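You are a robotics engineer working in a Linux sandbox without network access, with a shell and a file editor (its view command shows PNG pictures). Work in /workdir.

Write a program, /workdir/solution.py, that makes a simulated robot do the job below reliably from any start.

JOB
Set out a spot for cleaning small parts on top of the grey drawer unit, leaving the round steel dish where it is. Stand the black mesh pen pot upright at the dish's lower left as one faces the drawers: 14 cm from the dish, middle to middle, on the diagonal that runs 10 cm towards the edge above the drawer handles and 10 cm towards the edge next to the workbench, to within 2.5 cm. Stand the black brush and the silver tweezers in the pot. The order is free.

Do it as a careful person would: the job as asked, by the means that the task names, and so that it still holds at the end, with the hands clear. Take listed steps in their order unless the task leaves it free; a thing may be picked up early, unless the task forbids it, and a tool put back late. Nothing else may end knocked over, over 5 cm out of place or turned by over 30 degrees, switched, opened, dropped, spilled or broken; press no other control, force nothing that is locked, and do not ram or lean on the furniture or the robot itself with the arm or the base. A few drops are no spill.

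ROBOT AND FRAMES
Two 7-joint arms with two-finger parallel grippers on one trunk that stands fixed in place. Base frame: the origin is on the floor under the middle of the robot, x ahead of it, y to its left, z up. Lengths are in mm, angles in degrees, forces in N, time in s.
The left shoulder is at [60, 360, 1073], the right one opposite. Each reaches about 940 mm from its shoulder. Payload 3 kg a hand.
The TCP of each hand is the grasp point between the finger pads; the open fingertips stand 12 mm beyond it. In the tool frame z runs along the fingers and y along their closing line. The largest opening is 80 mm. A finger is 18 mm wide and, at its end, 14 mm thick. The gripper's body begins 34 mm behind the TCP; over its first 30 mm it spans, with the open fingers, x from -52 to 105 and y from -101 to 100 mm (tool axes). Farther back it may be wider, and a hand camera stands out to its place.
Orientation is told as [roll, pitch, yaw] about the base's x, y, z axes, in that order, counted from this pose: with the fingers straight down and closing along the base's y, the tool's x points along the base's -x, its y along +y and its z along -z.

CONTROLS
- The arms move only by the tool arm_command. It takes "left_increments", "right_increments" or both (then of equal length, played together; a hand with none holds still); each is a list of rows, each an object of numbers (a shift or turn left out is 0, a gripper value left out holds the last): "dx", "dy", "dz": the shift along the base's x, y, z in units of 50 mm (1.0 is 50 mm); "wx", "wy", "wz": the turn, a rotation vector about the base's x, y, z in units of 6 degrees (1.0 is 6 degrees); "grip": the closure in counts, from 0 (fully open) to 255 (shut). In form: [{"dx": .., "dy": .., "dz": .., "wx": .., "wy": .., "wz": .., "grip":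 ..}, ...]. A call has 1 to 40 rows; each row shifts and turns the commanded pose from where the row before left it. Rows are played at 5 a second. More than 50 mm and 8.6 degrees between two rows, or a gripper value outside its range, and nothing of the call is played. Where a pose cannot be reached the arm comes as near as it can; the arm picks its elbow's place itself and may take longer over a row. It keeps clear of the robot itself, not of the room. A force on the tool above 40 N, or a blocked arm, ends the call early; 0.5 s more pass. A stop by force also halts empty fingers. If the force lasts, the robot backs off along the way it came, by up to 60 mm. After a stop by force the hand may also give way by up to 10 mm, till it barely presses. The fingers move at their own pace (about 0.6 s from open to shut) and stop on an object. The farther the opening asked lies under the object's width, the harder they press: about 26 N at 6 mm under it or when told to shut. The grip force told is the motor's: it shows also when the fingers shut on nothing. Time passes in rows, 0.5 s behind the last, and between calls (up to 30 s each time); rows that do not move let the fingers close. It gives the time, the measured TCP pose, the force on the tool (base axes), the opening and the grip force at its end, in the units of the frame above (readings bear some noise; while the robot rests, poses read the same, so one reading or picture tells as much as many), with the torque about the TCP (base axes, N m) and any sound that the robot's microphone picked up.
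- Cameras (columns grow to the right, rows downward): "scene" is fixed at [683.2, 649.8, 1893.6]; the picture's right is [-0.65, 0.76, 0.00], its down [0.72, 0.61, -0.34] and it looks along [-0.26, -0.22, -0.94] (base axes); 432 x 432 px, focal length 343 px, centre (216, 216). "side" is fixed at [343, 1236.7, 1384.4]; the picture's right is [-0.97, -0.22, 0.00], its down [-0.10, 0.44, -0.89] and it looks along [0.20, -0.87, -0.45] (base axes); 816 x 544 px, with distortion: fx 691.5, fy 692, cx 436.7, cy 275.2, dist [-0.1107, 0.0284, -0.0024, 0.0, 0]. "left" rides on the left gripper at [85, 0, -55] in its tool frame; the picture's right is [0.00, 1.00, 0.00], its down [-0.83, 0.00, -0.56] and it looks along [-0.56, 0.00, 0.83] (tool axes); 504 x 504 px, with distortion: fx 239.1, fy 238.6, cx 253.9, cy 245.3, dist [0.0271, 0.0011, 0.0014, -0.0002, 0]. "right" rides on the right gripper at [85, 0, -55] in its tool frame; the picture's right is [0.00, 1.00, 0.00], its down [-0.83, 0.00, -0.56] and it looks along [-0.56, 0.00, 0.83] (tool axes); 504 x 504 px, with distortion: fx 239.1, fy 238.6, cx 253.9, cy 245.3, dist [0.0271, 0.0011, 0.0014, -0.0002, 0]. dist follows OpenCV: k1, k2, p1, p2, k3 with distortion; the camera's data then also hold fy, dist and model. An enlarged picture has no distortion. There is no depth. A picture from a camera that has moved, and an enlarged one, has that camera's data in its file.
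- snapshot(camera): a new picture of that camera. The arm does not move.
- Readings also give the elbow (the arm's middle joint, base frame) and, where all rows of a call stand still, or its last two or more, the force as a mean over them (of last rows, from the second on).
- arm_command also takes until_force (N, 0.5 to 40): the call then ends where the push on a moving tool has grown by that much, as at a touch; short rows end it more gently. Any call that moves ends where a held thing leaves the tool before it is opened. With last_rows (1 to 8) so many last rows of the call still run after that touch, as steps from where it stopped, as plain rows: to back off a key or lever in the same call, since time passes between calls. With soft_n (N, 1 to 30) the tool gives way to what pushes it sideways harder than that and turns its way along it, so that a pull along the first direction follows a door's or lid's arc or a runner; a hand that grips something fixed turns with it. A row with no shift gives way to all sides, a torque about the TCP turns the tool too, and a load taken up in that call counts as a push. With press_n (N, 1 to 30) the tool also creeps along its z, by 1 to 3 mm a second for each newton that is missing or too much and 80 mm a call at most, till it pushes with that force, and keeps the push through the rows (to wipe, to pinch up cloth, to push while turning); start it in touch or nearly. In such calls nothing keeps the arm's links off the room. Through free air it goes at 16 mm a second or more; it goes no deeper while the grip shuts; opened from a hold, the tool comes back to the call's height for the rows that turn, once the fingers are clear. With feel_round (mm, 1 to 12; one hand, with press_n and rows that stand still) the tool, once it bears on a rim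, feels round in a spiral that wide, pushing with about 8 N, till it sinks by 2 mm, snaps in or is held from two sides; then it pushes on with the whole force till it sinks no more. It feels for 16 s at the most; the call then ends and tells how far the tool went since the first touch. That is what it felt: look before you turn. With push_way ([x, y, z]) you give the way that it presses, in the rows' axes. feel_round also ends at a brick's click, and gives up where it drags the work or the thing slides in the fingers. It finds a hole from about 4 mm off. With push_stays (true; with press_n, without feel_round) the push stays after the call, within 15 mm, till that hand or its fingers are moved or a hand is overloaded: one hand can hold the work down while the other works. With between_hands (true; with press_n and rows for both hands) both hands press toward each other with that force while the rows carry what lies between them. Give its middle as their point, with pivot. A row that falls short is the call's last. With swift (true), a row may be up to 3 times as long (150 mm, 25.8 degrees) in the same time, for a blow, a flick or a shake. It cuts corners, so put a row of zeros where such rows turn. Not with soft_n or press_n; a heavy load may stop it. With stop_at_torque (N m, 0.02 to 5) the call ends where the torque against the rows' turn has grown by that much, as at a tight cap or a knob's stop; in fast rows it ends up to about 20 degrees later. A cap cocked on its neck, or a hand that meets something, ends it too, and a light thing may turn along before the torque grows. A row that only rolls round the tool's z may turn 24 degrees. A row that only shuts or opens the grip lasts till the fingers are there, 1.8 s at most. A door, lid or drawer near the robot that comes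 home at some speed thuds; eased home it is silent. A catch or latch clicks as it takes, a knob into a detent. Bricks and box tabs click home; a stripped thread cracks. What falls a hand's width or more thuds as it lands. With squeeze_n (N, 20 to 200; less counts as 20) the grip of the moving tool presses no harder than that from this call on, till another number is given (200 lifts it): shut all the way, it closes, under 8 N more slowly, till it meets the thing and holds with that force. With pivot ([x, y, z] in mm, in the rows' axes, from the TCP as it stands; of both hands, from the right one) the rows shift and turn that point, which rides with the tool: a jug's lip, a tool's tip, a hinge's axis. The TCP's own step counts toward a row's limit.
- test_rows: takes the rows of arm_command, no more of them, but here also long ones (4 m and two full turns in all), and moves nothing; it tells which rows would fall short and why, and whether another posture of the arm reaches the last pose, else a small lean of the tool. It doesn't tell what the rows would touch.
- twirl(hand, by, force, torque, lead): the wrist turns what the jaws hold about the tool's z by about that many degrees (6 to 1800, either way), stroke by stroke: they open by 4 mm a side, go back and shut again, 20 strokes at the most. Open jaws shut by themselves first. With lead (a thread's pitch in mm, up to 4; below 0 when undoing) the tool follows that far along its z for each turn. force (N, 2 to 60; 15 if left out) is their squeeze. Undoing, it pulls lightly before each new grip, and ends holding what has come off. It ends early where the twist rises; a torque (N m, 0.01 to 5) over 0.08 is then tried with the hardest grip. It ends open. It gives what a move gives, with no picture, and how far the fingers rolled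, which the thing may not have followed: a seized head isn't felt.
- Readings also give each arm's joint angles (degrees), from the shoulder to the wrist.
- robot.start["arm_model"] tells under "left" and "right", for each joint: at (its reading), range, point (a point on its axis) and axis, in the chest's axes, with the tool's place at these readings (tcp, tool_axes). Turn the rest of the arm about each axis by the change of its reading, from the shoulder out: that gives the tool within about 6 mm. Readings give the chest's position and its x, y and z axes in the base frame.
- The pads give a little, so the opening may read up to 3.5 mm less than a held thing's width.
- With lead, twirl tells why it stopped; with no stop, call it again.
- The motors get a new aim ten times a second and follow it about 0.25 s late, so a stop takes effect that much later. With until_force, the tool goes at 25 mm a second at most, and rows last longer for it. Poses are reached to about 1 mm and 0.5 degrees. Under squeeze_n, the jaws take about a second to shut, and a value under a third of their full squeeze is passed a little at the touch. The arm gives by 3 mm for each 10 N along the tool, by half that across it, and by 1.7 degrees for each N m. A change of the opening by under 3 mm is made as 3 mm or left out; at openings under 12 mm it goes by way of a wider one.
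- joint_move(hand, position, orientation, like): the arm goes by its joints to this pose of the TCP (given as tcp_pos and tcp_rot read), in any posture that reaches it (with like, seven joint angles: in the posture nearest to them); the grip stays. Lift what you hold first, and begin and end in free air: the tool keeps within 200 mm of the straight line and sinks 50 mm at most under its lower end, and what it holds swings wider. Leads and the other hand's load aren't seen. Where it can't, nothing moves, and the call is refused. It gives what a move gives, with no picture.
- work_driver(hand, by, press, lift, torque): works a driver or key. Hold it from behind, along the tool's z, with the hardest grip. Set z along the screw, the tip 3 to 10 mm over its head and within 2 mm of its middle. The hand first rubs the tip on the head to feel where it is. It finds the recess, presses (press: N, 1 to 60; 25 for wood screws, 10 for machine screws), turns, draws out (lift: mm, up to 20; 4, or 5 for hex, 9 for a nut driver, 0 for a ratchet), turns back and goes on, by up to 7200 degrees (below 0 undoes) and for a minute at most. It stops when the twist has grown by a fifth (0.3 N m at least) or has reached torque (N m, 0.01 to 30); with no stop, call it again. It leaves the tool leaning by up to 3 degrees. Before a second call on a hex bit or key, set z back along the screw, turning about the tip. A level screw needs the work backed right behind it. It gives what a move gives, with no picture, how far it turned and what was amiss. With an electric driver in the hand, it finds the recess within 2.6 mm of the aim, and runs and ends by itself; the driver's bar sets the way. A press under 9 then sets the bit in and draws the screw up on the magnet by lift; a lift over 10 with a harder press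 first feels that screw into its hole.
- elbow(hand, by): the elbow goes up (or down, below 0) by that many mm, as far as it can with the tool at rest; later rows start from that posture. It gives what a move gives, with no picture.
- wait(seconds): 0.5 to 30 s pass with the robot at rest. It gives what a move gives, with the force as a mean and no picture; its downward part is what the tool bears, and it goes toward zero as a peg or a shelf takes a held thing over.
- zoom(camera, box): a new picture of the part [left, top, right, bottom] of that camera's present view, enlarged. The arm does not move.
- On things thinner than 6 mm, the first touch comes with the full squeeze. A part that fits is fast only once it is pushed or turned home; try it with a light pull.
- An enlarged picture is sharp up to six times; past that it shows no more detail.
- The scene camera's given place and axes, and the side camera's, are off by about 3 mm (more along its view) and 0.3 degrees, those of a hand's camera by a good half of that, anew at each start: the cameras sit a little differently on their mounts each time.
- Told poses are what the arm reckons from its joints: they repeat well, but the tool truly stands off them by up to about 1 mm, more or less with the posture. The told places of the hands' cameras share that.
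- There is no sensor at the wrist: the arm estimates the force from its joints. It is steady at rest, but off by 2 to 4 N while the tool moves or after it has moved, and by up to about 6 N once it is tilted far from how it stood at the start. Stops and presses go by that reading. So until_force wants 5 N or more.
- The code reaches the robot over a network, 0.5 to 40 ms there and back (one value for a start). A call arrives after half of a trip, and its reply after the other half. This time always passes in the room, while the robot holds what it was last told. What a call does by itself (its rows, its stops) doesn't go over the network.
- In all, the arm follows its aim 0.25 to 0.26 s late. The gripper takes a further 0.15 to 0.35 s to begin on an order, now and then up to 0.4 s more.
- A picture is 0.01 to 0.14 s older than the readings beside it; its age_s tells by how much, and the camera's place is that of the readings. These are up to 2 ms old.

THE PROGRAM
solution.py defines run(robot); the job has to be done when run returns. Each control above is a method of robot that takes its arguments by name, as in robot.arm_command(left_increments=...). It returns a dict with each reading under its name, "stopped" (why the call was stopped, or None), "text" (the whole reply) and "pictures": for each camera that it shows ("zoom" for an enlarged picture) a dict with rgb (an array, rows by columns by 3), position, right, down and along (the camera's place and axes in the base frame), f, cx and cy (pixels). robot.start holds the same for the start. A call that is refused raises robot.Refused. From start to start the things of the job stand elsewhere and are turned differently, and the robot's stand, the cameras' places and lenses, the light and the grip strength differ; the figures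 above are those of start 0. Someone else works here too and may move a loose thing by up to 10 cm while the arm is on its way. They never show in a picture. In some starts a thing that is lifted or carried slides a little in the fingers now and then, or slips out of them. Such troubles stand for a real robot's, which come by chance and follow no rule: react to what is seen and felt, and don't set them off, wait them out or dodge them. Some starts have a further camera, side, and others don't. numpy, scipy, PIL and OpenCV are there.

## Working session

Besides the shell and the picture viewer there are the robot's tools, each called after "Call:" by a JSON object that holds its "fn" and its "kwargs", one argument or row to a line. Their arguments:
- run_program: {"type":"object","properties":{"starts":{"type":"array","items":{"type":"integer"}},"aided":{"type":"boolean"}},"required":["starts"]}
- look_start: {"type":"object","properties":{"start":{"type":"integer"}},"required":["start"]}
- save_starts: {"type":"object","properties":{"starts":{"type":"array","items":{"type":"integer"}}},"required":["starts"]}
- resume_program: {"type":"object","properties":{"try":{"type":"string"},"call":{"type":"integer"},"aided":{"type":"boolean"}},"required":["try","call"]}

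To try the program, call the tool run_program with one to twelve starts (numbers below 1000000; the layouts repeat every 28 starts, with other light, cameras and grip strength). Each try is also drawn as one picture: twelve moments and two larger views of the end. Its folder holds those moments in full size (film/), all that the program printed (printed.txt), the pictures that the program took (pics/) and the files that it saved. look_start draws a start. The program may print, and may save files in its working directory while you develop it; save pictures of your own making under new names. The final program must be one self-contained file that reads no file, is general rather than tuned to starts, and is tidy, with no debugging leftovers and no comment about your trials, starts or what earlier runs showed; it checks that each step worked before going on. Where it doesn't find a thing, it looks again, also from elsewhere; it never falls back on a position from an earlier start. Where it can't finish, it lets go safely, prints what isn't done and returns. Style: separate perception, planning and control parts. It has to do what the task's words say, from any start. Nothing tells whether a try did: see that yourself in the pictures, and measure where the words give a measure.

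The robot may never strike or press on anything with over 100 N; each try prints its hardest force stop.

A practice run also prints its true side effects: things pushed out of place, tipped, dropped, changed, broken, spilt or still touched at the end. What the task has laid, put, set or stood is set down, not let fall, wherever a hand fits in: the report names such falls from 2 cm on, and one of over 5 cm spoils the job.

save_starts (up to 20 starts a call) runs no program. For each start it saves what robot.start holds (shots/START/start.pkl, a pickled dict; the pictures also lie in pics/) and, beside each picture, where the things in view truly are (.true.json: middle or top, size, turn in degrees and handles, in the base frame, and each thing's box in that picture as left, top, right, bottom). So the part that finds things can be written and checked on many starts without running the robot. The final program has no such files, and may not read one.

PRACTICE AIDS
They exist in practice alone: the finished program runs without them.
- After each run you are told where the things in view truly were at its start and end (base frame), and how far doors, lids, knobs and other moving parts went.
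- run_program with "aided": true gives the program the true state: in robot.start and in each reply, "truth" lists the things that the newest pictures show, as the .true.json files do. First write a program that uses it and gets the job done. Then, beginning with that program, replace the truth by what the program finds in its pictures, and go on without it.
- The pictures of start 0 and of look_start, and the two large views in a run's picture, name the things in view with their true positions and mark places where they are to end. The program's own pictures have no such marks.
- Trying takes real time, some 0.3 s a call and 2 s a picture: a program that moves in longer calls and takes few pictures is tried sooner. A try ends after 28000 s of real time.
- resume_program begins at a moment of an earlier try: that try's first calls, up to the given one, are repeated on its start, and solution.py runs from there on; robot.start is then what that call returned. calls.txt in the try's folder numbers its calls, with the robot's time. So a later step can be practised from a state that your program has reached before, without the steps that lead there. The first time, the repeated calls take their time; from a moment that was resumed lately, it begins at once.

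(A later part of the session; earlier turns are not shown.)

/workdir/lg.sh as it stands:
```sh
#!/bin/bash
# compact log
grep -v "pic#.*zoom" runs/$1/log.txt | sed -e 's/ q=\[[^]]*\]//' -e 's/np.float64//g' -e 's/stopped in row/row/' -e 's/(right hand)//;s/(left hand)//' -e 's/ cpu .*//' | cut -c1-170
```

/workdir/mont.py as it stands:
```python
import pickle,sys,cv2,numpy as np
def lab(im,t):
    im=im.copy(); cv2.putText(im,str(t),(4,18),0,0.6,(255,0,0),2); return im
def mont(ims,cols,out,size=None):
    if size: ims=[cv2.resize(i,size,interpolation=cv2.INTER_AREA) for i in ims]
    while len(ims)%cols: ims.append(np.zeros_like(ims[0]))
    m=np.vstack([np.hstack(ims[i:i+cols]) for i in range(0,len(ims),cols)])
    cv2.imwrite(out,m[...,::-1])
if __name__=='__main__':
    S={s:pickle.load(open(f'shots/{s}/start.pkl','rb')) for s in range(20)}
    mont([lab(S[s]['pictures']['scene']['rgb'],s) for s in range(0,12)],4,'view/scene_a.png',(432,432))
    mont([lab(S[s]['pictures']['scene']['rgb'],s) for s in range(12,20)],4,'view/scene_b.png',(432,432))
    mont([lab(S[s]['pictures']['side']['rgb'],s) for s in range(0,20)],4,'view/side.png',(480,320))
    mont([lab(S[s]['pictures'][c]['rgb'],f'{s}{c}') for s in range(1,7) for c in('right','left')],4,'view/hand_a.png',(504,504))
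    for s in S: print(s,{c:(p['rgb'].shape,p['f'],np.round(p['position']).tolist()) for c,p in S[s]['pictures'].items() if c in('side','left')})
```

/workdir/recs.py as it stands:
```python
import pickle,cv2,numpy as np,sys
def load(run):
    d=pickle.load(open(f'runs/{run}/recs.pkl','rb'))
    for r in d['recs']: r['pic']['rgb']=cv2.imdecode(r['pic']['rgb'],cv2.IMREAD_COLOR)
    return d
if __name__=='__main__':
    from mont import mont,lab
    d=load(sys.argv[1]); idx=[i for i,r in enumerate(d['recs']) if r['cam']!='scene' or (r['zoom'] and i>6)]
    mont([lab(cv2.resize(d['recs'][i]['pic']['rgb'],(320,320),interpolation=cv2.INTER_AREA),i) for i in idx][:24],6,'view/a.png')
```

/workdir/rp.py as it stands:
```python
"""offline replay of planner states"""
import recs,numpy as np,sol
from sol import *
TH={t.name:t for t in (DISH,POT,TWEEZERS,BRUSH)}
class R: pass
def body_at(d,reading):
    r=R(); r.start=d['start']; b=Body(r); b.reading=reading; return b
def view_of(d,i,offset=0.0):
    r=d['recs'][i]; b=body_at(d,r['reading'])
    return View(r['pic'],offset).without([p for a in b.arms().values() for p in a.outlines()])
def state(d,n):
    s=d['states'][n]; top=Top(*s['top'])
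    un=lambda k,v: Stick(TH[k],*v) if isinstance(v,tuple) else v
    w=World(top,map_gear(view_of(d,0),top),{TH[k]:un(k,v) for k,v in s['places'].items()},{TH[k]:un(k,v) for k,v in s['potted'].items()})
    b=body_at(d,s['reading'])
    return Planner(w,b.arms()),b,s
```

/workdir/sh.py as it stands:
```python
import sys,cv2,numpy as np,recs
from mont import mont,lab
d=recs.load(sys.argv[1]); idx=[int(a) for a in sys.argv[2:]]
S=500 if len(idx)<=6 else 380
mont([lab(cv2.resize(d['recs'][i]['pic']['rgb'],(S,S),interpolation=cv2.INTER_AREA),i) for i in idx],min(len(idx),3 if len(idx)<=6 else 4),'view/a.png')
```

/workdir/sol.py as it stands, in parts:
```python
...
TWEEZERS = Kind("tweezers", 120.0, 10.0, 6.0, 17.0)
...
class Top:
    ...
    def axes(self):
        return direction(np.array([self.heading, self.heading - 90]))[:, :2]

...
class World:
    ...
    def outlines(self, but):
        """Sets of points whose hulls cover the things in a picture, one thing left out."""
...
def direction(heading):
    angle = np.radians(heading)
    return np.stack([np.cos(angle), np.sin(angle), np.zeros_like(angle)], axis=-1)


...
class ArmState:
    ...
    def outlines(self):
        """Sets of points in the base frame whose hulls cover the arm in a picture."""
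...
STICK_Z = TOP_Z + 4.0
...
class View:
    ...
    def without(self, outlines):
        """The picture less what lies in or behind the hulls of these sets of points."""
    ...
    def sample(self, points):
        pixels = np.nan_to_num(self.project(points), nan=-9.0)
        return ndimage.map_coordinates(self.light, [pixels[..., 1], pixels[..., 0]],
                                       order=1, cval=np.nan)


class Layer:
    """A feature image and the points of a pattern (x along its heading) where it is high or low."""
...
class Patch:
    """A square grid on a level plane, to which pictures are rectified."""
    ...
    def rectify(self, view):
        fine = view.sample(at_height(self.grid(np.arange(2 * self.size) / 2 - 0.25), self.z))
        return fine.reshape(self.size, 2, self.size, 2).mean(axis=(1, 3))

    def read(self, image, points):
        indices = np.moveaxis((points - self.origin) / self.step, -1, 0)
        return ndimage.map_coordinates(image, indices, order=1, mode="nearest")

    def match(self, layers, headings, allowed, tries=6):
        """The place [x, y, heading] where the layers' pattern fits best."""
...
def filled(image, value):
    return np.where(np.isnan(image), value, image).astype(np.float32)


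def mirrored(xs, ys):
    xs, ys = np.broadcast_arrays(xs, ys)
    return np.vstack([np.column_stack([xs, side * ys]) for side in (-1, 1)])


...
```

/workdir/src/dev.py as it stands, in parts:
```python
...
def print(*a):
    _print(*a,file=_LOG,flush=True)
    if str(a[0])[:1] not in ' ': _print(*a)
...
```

```bash
cd /workdir && ./lg.sh 006_start6 | grep -v "dish near\|pot near.*r30\|plans S.*None)$\|1179\|1180\|118[01]\.\|r135.*s=0\.[012]" | sed -n '14,200p' | cut -c1-140 | tail -62; ./lg.sh 006_start3 | grep -B8 -A8 "Setback" | cut -c1-140
```

```text
 plans S8 0 [] -> None
 plans S9 2 [('r', 3.88), ('r', 4.68)] -> ([0], Pinch(along=(112.0), pitch=0.0, flipped=True, opening=36.0))
 STEP lay_handier ['brush', '']
 t=81.7 r n=18  pose=[842.8, -270.2, 886.8, 82.5, 0.1, 0.0] F=[0.2, 0.6, 0.3] open=36.5  
  pic#27 right
   brush near [835.0, -319.0] r25: c=[835.6, -314.1] h=82.2 s=0.71
 t=83.0 r n=3  pose=[842.3, -266.3, 835.3, 82.4, 0.1, 0.0] F=[0.3, -2.5, 1.3] open=36.5  
  pic#28 right
   brush near [836.0, -314.0] r25: c=[836.1, -313.4] h=82.5 s=0.72
 t=86.2 r n=12 UF pose=[841.7, -264.1, 813.0, 82.5, -0.3, -0.2] F=[-0.2, 0.0, 2.3] open=36.5  
  pic#29 right
   brush near [836.0, -313.0] r25: c=[836.4, -312.0] h=83.1 s=0.72
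 t=87.5 r n=1  pose=[841.7, -264.3, 813.3, 82.5, -0.4, -0.1] F=[0.3, -0.2, 2.6] open=10.1  
 t=89.4 r n=3  pose=[841.8, -264.5, 837.2, 82.5, -0.3, -0.2] F=[-0.6, 0.2, -1.2] open=10.1  
 t=90.5 r n=13  pose=[810.6, -282.5, 860.2, 66.8, -0.2, -0.1] F=[1.4, 0.4, 0.5] open=0.0 STOP row 4 : the held thing left the tool 
Setback: the right hand did not arrive (row 4 : the held thing left the tool; the commanded pose is now the measured one)
 t=91.7 r n=1  pose=[810.6, -282.9, 860.0, 66.9, -0.2, -0.2] F=[0.5, 0.0, 1.3] open=23.9  
 t=92.6 r n=2  pose=[810.5, -282.9, 909.7, 66.9, -0.2, -0.2] F=[-0.7, -0.1, -0.3] open=23.9  
 STEP survey []
   mouth change 0
   brush near [836.0, -312.0] r30: c=[820.2, -318.9] h=77.3 s=0.69
   brush near [820.0, -319.0] r30: c=[819.9, -319.1] h=76.9 s=0.69
 plans S12 0 [] -> None
 plans S13 2 [('r', 2.72), ('r', 3.22)] -> ([0], Pinch(along=(112.0), pitch=0.0, flipped=True, opening=36.0))
 STEP lay_handier ['brush', '']
 t=102.0 r n=15  pose=[831.4, -272.5, 888.0, 76.8, 0.0, 0.1] F=[-2.5, -1.0, 1.7] open=35.9  
  pic#34 right
   brush near [820.0, -319.0] r25: c=[820.7, -314.9] h=77.3 s=0.71
 t=103.3 r n=3  pose=[831.0, -267.0, 835.1, 77.2, -0.2, 0.0] F=[1.6, -1.0, 1.9] open=35.9  
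  pic#35 right
   brush near [821.0, -315.0] r25: c=[821.3, -313.3] h=77.4 s=0.73
 t=106.4 r n=12 UF pose=[831.5, -264.9, 813.8, 77.6, 0.2, 0.0] F=[1.5, 1.0, 1.4] open=35.9  
  pic#36 right
   brush near [821.0, -313.0] r25: c=[821.6, -312.7] h=78.1 s=0.74
 t=107.8 r n=1  pose=[831.7, -265.1, 813.8, 77.5, 0.1, 0.1] F=[0.9, 1.4, 1.1] open=10.1  
 t=109.6 r n=3  pose=[831.9, -265.4, 838.1, 77.5, 0.1, 0.1] F=[-1.0, 0.1, -2.4] open=10.1  
 t=112.2 r n=13  pose=[734.3, -327.6, 857.3, 30.0, -0.1, -0.3] F=[-0.1, -0.1, 0.5] open=0.0 STOP row 11 : the held thing left the tool 
Setback: the right hand did not arrive (row 11 : the held thing left the tool; the commanded pose is now the measured one)
 t=113.4 r n=1  pose=[734.5, -327.5, 857.8, 30.0, -0.1, -0.3] F=[-0.5, 0.7, 1.5] open=23.9  
 t=114.3 r n=2  pose=[734.7, -327.5, 906.8, 30.0, -0.1, -0.3] F=[0.9, -0.1, 0.3] open=23.9  
 STEP survey []
   mouth change 0
   brush near [822.0, -313.0] r30: c=[713.3, -348.7] h=39.1 s=0.34
   brush near [551.0, 2.0] r135: c=[467.4, 63.6] h=-135.0 s=0.32
   brush near [568.0, -263.0] r135: c=[711.3, -347.9] h=36.7 s=0.80
   brush near [711.0, -348.0] r30: c=[712.2, -347.0] h=37.0 s=0.74
 plans S16 2 [('r', 1.11), ('r', 1.15)] -> ([0], Pinch(along=16.0, pitch=35.0, flipped=False, opening=36.0))
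 STEP stand_in_pot ['brush', '']
 t=130.1 r n=34  pose=[674.3, -375.5, 891.0, -143.1, -0.1, 35.2] F=[-0.1, 1.1, 2.4] open=35.9  
  pic#47 right
   brush near [712.0, -347.0] r25: c=[711.1, -346.3] h=36.5 s=0.79
 t=131.4 r n=3  pose=[674.1, -374.0, 838.2, -143.5, -0.1, 35.2] F=[-0.6, 0.3, 1.6] open=35.9  
  pic#48 right
   brush near [711.0, -346.0] r25: c=[706.6, -381.2] h=39.0 s=0.10
Setback: the brush is no longer where it was
 STEP survey []
   mouth change 0
   brush near [711.0, -346.0] r30: c=[748.3, -422.1] h=38.6 s=0.67
   brush near [748.0, -422.0] r30: c=[747.8, -423.0] h=39.4 s=0.71
 plans S18 0 [] -> None
 plans S19 0 [] -> None
Not done: the brush could not be stood in the pot
 plans S12 2 [('r', 0.53), ('r', 0.77)] -> ([0], Pinch(along=16.0, pitch=35.0, flipped=False, opening=36.0))
 STEP stand_in_pot ['brush', '']
 t=98.9 r n=24  pose=[576.3, 164.4, 891.3, 149.1, 0.1, 34.9] F=[-1.8, 1.4, -0.8] open=36.0  
  pic#30 right
   brush near [617.0, 141.0] r25: c=[620.0, 140.7] h=-30.5 s=0.75
 t=100.2 r n=3  pose=[579.2, 164.7, 838.0, 149.5, 0.1, 35.3] F=[-1.4, 1.6, 0.0] open=36.0  
  pic#31 right
   brush near [620.0, 141.0] r25: c=[610.1, 174.2] h=145.7 s=0.10
Setback: the brush is no longer where it was
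 STEP survey []
 plans S13 8 [('r', 0.51), ('r', 0.98), ('r', 20.79), ('r', 20.92)] -> ([0], None)
 t=106.2 r n=26  pose=[328.9, -379.7, 1180.2, 0.0, 0.1, -0.2] F=[-0.6, -0.2, -0.9] open=36.0  
   dish near [584.0, -147.0] r30: [584.1, -147.3] s=0.77
   pot near [581.0, -8.0] r30: [581.2, -7.6] s=0.80
   mouth change 0
   brush near [620.0, 141.0] r30: c=[615.7, 111.9] h=54.8 s=0.06
   brush near [513.0, 34.0] r135: c=[537.5, 99.0] h=-28.3 s=0.82
```

```bash
cd /workdir && python sh.py 006_start1 57 51 52 53 83 84
```

```text
(no output)
```

View /workdir/view/a.png

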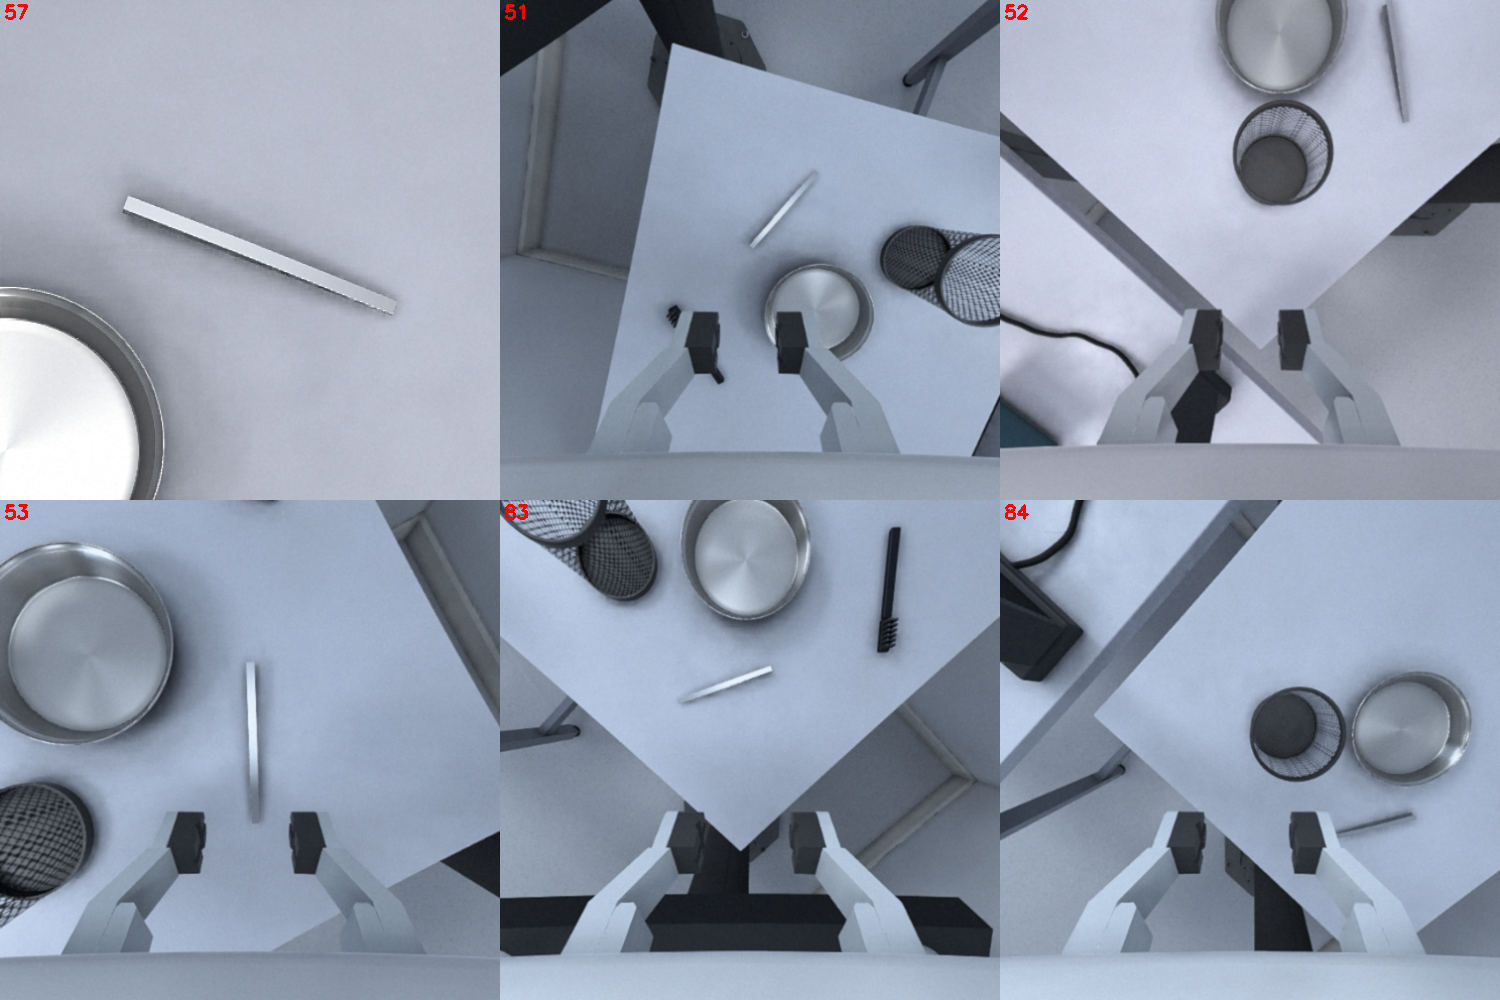

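```bash
cd /workdir && cat > t20.py <<'EOF'
from rp import *
import cv2,sys
d=recs.load('006_start1'); P,b,s=state(d,18); w=P.world
def flat_layers(light,seen,on_top,full=0.05):
    xs,beyond=np.arange(-58.0,59,2),np.arange(64.0,73,2)
    soft=cv2.GaussianBlur(light,(0,0),0.7)
    edges=np.clip(np.hypot(*np.gradient(soft))/full,0,1)
    ends=[mirrored(sg*beyond,y) for sg in(-1,1) for y in (1,3)]
    caps=[mirrored(np.array([-60.,60]),y) for y in (0.5,1,1.5,2)]
    return [Layer(np.where(on_top,edges,0.5),np.vstack([mirrored(xs,3.0),*caps]),np.vstack([mirrored(xs,9.0),*ends]))]
def ff(view,top,near,reach,full):
    patch = Patch(near, reach + 80, 1.0, STICK_Z)
    light, inset = patch.rectify(view), top.inset(patch.cells)
    seen = np.isfinite(light)
    allowed = (inset > 0) & (np.abs(patch.cells - near).max(axis=-1) <= reach)
    nearest = ndimage.distance_transform_edt(~seen, return_distances=False, return_indices=True)
    light, on_top = light[tuple(nearest)].astype(np.float32), seen & (inset > 4)
    return patch.match(flat_layers(light,seen,on_top,full),np.arange(0.,180,3),lambda _:allowed)
if __name__=='__main__':
  for i in [42,43,44,45,46,47,51,52,53,57,67,68,69,83,84,85,86]:
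    r=d['recs'][i]; v=view_of(d,i,s['offset']*(r['cam']=='scene')).without(w.outlines(TWEEZERS))
    if r['cam']=='scene':
        c=v.position+v.axes.T@np.append((np.array(v.light.shape[::-1])/2-v.middle)/v.focal,1)*1; ray=c-v.position; near=(v.position+ray*(800-v.position[2])/ray[2])[:2]; reach=135 if i!=57 else 30
    else: near,reach=np.array([600.,-60]),190
    print(i,r['cam'],np.round(near),end=' ')
    for full in (0.02,0.03,0.05):
        f=ff(v,w.top,near,reach,full); print(np.round(f.place,1),round(f.score,2),end=' | ')
    print()
EOF
python t20.py
```

```text
42 scene [590.  37.] [564.6 -57.6 107.9] 0.6 | [564.4 -57.1 107.7] 0.54 | [555.5 -58.2 107.6] 0.45 | 
43 scene [715. 163.] [608.9 200.5  45.1] 0.27 | [609.1 200.9  45.2] 0.28 | [608.8 200.7  45.2] 0.27 | 
44 scene [463. -88.] [564.5 -57.5 107.9] 0.6 | [564.4 -57.6 107.9] 0.54 | [555.4 -58.4 107.8] 0.47 | 
45 scene [ 731. -102.] [748.7 -54.9 126. ] 0.27 | [748.5 -55.3 126.4] 0.2 | [ 672.2 -234.   179.5] 0.21 | 
46 scene [857.  21.] [729.  -24.1 128.5] 0.23 | [753.8 -72.  117. ] 0.18 | [887.4 105.9 132.8] 0.18 | 
47 scene [ 606. -230.] [563.6 -54.8 107.9] 0.57 | [563.9 -56.4 107.9] 0.53 | [ 624.9 -365.8  135. ] 0.34 | 
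51 right [600. -60.] [544.7 -63.8 103.6] 0.44 | [549.3 -62.6 108.8] 0.4 | [553.5 -60.3 108.6] 0.44 | 
52 left [600. -60.] [560.  -57.8 106. ] 0.58 | [559.6 -56.7 106.3] 0.63 | [557.7 -57.1 106.6] 0.63 | 
53 right [600. -60.] [545.7 -58.5 104. ] 0.43 | [547.2 -61.9 108.3] 0.46 | [550.8 -60.9 109.5] 0.43 | 
57 scene [556. -62.] [564.3 -57.1 108. ] 0.59 | [563.9 -56.2 108. ] 0.57 | [560.1 -57.2 107.8] 0.52 | 
67 right [600. -60.] [548.3 -63.2 109.2] 0.46 | [548.7 -61.1 107.8] 0.47 | [551.6 -60.7 109.9] 0.48 | 
68 left [600. -60.] [559.8 -56.8 106.1] 0.56 | [559.8 -56.8 106.3] 0.61 | [557.8 -57.  106.7] 0.63 | 
69 right [600. -60.] [547.1 -62.1 108. ] 0.45 | [547.2 -62.1 107.9] 0.46 | [551.  -60.9 109.3] 0.44 | 
83 right [600. -60.] [546.8 -61.9 108.9] 0.51 | [547.1 -61.8 108.7] 0.51 | [549.8 -59.9 109.5] 0.44 | 
84 right [600. -60.] [558.5 -62.  106.9] 0.39 | [557.4 -60.1 106.8] 0.46 | [556.6 -59.2 106.7] 0.53 | 
85 right [600. -60.] [561.4 -59.7 107.5] 0.49 | [560.1 -57.8 108.4] 0.47 | [556.9 -58.6 106.4] 0.42 | 
86 right [600. -60.] [679.2 128.7 144. ] 0.14 | [670.5 135.2 143.4] 0.17 | [670.5 135.5 143. ] 0.19 | 
```

```bash
cd /workdir && cat > t21.py <<'EOF'
from rp import *
import cv2
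d=recs.load('006_start1'); P,b,s=state(d,18); w=P.world
ims=[]
for i in [42,57,51,52,53,67,68,69,83,84,85]:
    r=d['recs'][i]; v=view_of(d,i,s['offset']*(r['cam']=='scene'))
    a,c=np.arange(-80,80,.5),np.arange(-20,20,.5)
    pts=np.array([554.,-59,805])+a[None,:,None]*direction(-71.)+c[:,None,None]*direction(19.)
    l=v.sample(pts); l=filled(l,np.nanmedian(l)); m=np.median(l)
    dog=np.abs(cv2.GaussianBlur(l,(0,0),1.4)-cv2.GaussianBlur(l,(0,0),4.))
    im=np.hstack([np.clip((l-m)*300+128,0,255),np.clip(dog/0.03*255,0,255)])
    ims.append(cv2.resize(im.astype(np.uint8),None,fx=2,fy=1.5))
cv2.imwrite('view/a.png',np.vstack(ims))
EOF
python t21.py
```

```text
(no output)
```

View /workdir/view/a.png

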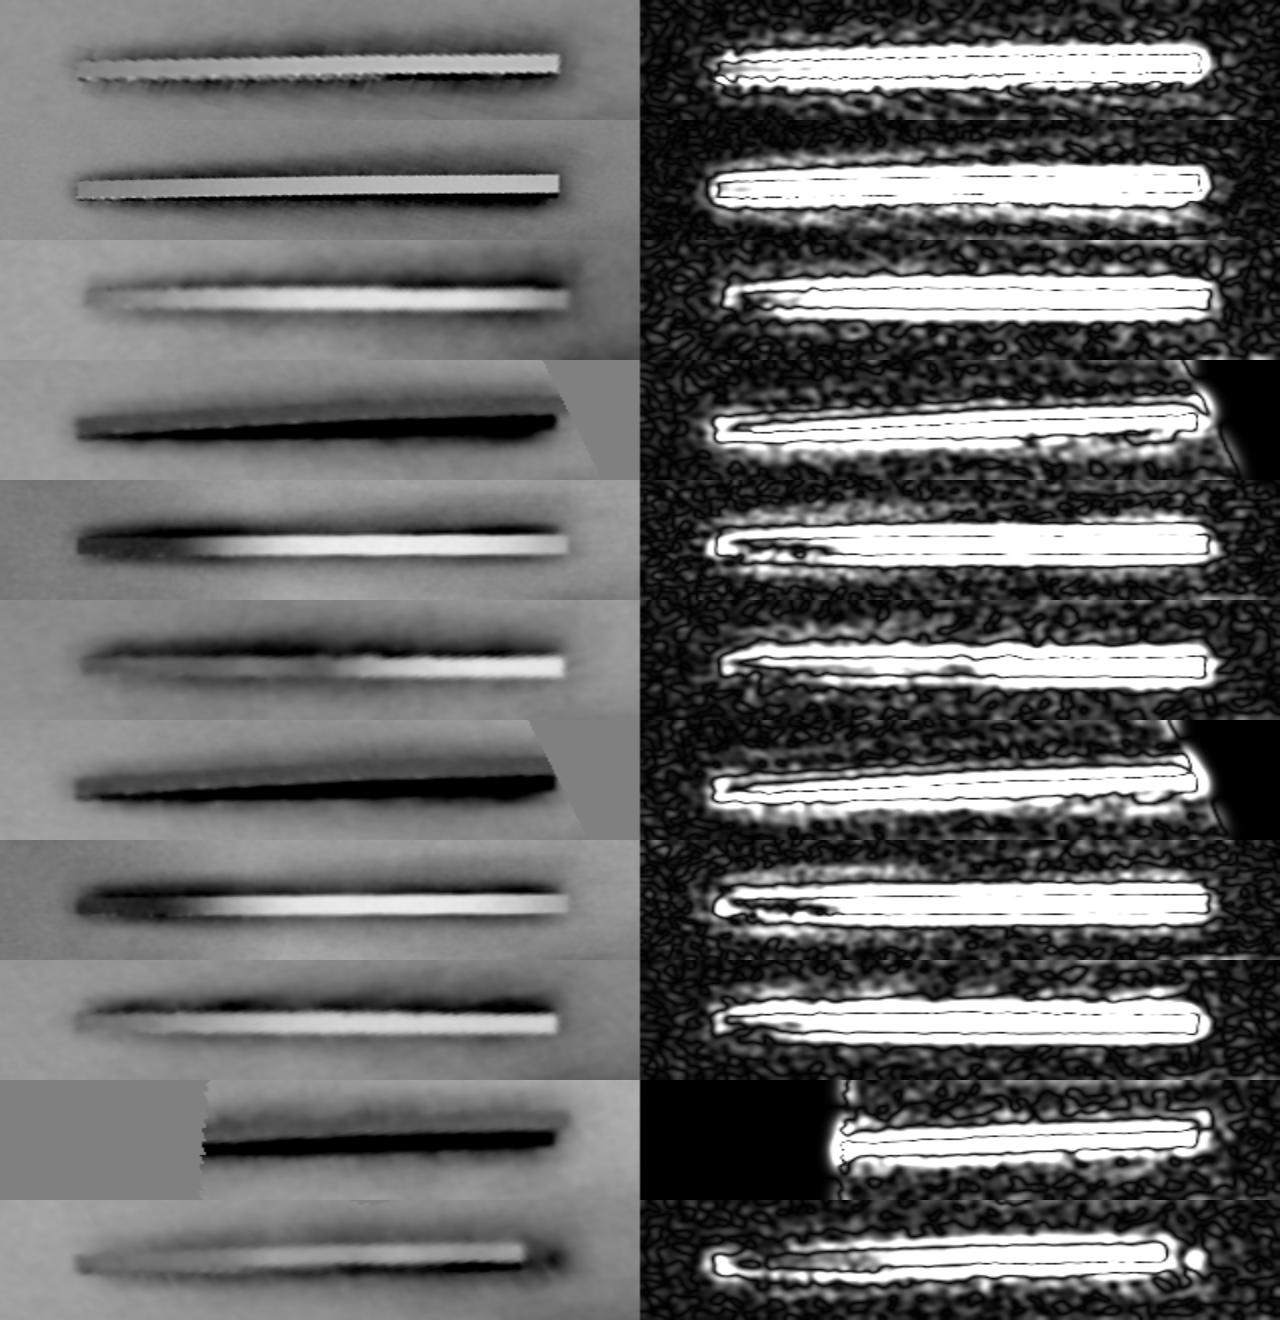

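```bash
cd /workdir && python - <<'EOF'
s=open('t20.py').read()
a=s.index('def flat_layers'); b=s.index('def ff')
s=s[:a]+'''def flat_layers(light,seen,on_top,full=0.05):
    xs,beyond=np.arange(-60.0,61,2),np.array([-71.0,-68,-65,65,68,71])
    detail=np.abs(cv2.GaussianBlur(light,(0,0),0.7)-cv2.GaussianBlur(light,(0,0),2.0))
    around=[mirrored(xs,y) for y in (9,12)]+[mirrored(beyond,y) for y in (0.5,1.5,2.5,3.5)]
    return [Layer(np.where(on_top,np.clip(detail/full,0,1),0.5),np.vstack([mirrored(xs,y) for y in (1.5,4)]),np.vstack(around))]
'''+s[b:]
s=s.replace('(0.02,0.03,0.05)','(0.02,0.03,0.045)').replace("np.arange(0.,180,3)","np.arange(0.,180,4)")
open('t20.py','w').write(s)
EOF
python t20.py
```

```text
42 scene [590.  37.] [555.9 -59.4 107.8] 0.65 | [556.  -59.4 107.8] 0.73 | [555.9 -59.3 107.8] 0.76 | 
43 scene [715. 163.] [607.8 198.2  45.8] 0.31 | [607.8 199.1  46.2] 0.31 | [608.3 200.4  45.6] 0.31 | 
44 scene [463. -88.] [555.9 -59.3 107.9] 0.66 | [555.9 -59.3 107.9] 0.74 | [555.9 -59.4 107.9] 0.76 | 
45 scene [ 731. -102.] [ 671.2 -233.6    0. ] 0.19 | [ 671.2 -233.6    0. ] 0.21 | [556.5 -61.  107.8] 0.75 | 
46 scene [857.  21.] [889.8 105.8 135. ] 0.17 | [889.9 105.2 134.8] 0.18 | [889.8 105.2 134.8] 0.19 | 
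47 scene [ 606. -230.] [556.7 -61.5 107.9] 0.58 | [556.3 -60.  107.6] 0.65 | [556.3 -60.1 107.7] 0.67 | 
51 right [600. -60.] [554.3 -60.9 109. ] 0.6 | [554.3 -60.8 109. ] 0.66 | [554.3 -60.9 109. ] 0.67 | 
52 left [600. -60.] [555.3 -57.2 104.5] 0.56 | [556.8 -58.5 105.8] 0.6 | [556.2 -56.8 105.8] 0.6 | 
53 right [600. -60.] [555.9 -58.3 106. ] 0.52 | [555.2 -58.7 107.4] 0.6 | [555.7 -58.8 108.5] 0.65 | 
57 scene [556. -62.] [555.7 -56.7 106.4] 0.52 | [555.7 -59.  107.7] 0.65 | [555.9 -59.6 107.8] 0.74 | 
67 right [600. -60.] [556.7 -60.4 109.2] 0.58 | [556.7 -60.3 109.3] 0.62 | [555.9 -62.2 111.4] 0.58 | 
68 left [600. -60.] [556.1 -55.6 106.1] 0.58 | [556.7 -57.6 106. ] 0.62 | [556.7 -57.7 105.8] 0.61 | 
69 right [600. -60.] [555.2 -62.2 114.8] 0.49 | [555.9 -59.3 108.4] 0.58 | [555.7 -59.1 108.5] 0.65 | 
83 right [600. -60.] [553.9 -58.1 110.5] 0.58 | [555.3 -59.8 109. ] 0.65 | [555.3 -59.9 109.2] 0.67 | 
84 right [600. -60.] [557.2 -65.6 106. ] 0.45 | [557.2 -65.7 106.1] 0.5 | [557.1 -65.3 106.3] 0.5 | 
85 right [600. -60.] [551.2 -56.  106.8] 0.51 | [551.2 -56.  106.9] 0.52 | [554.  -56.8 106.8] 0.49 | 
86 right [600. -60.] [669.9 134.8 143.5] 0.17 | [670.4 134.8 143.1] 0.19 | [671.5 134.  142.7] 0.2 | 
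```

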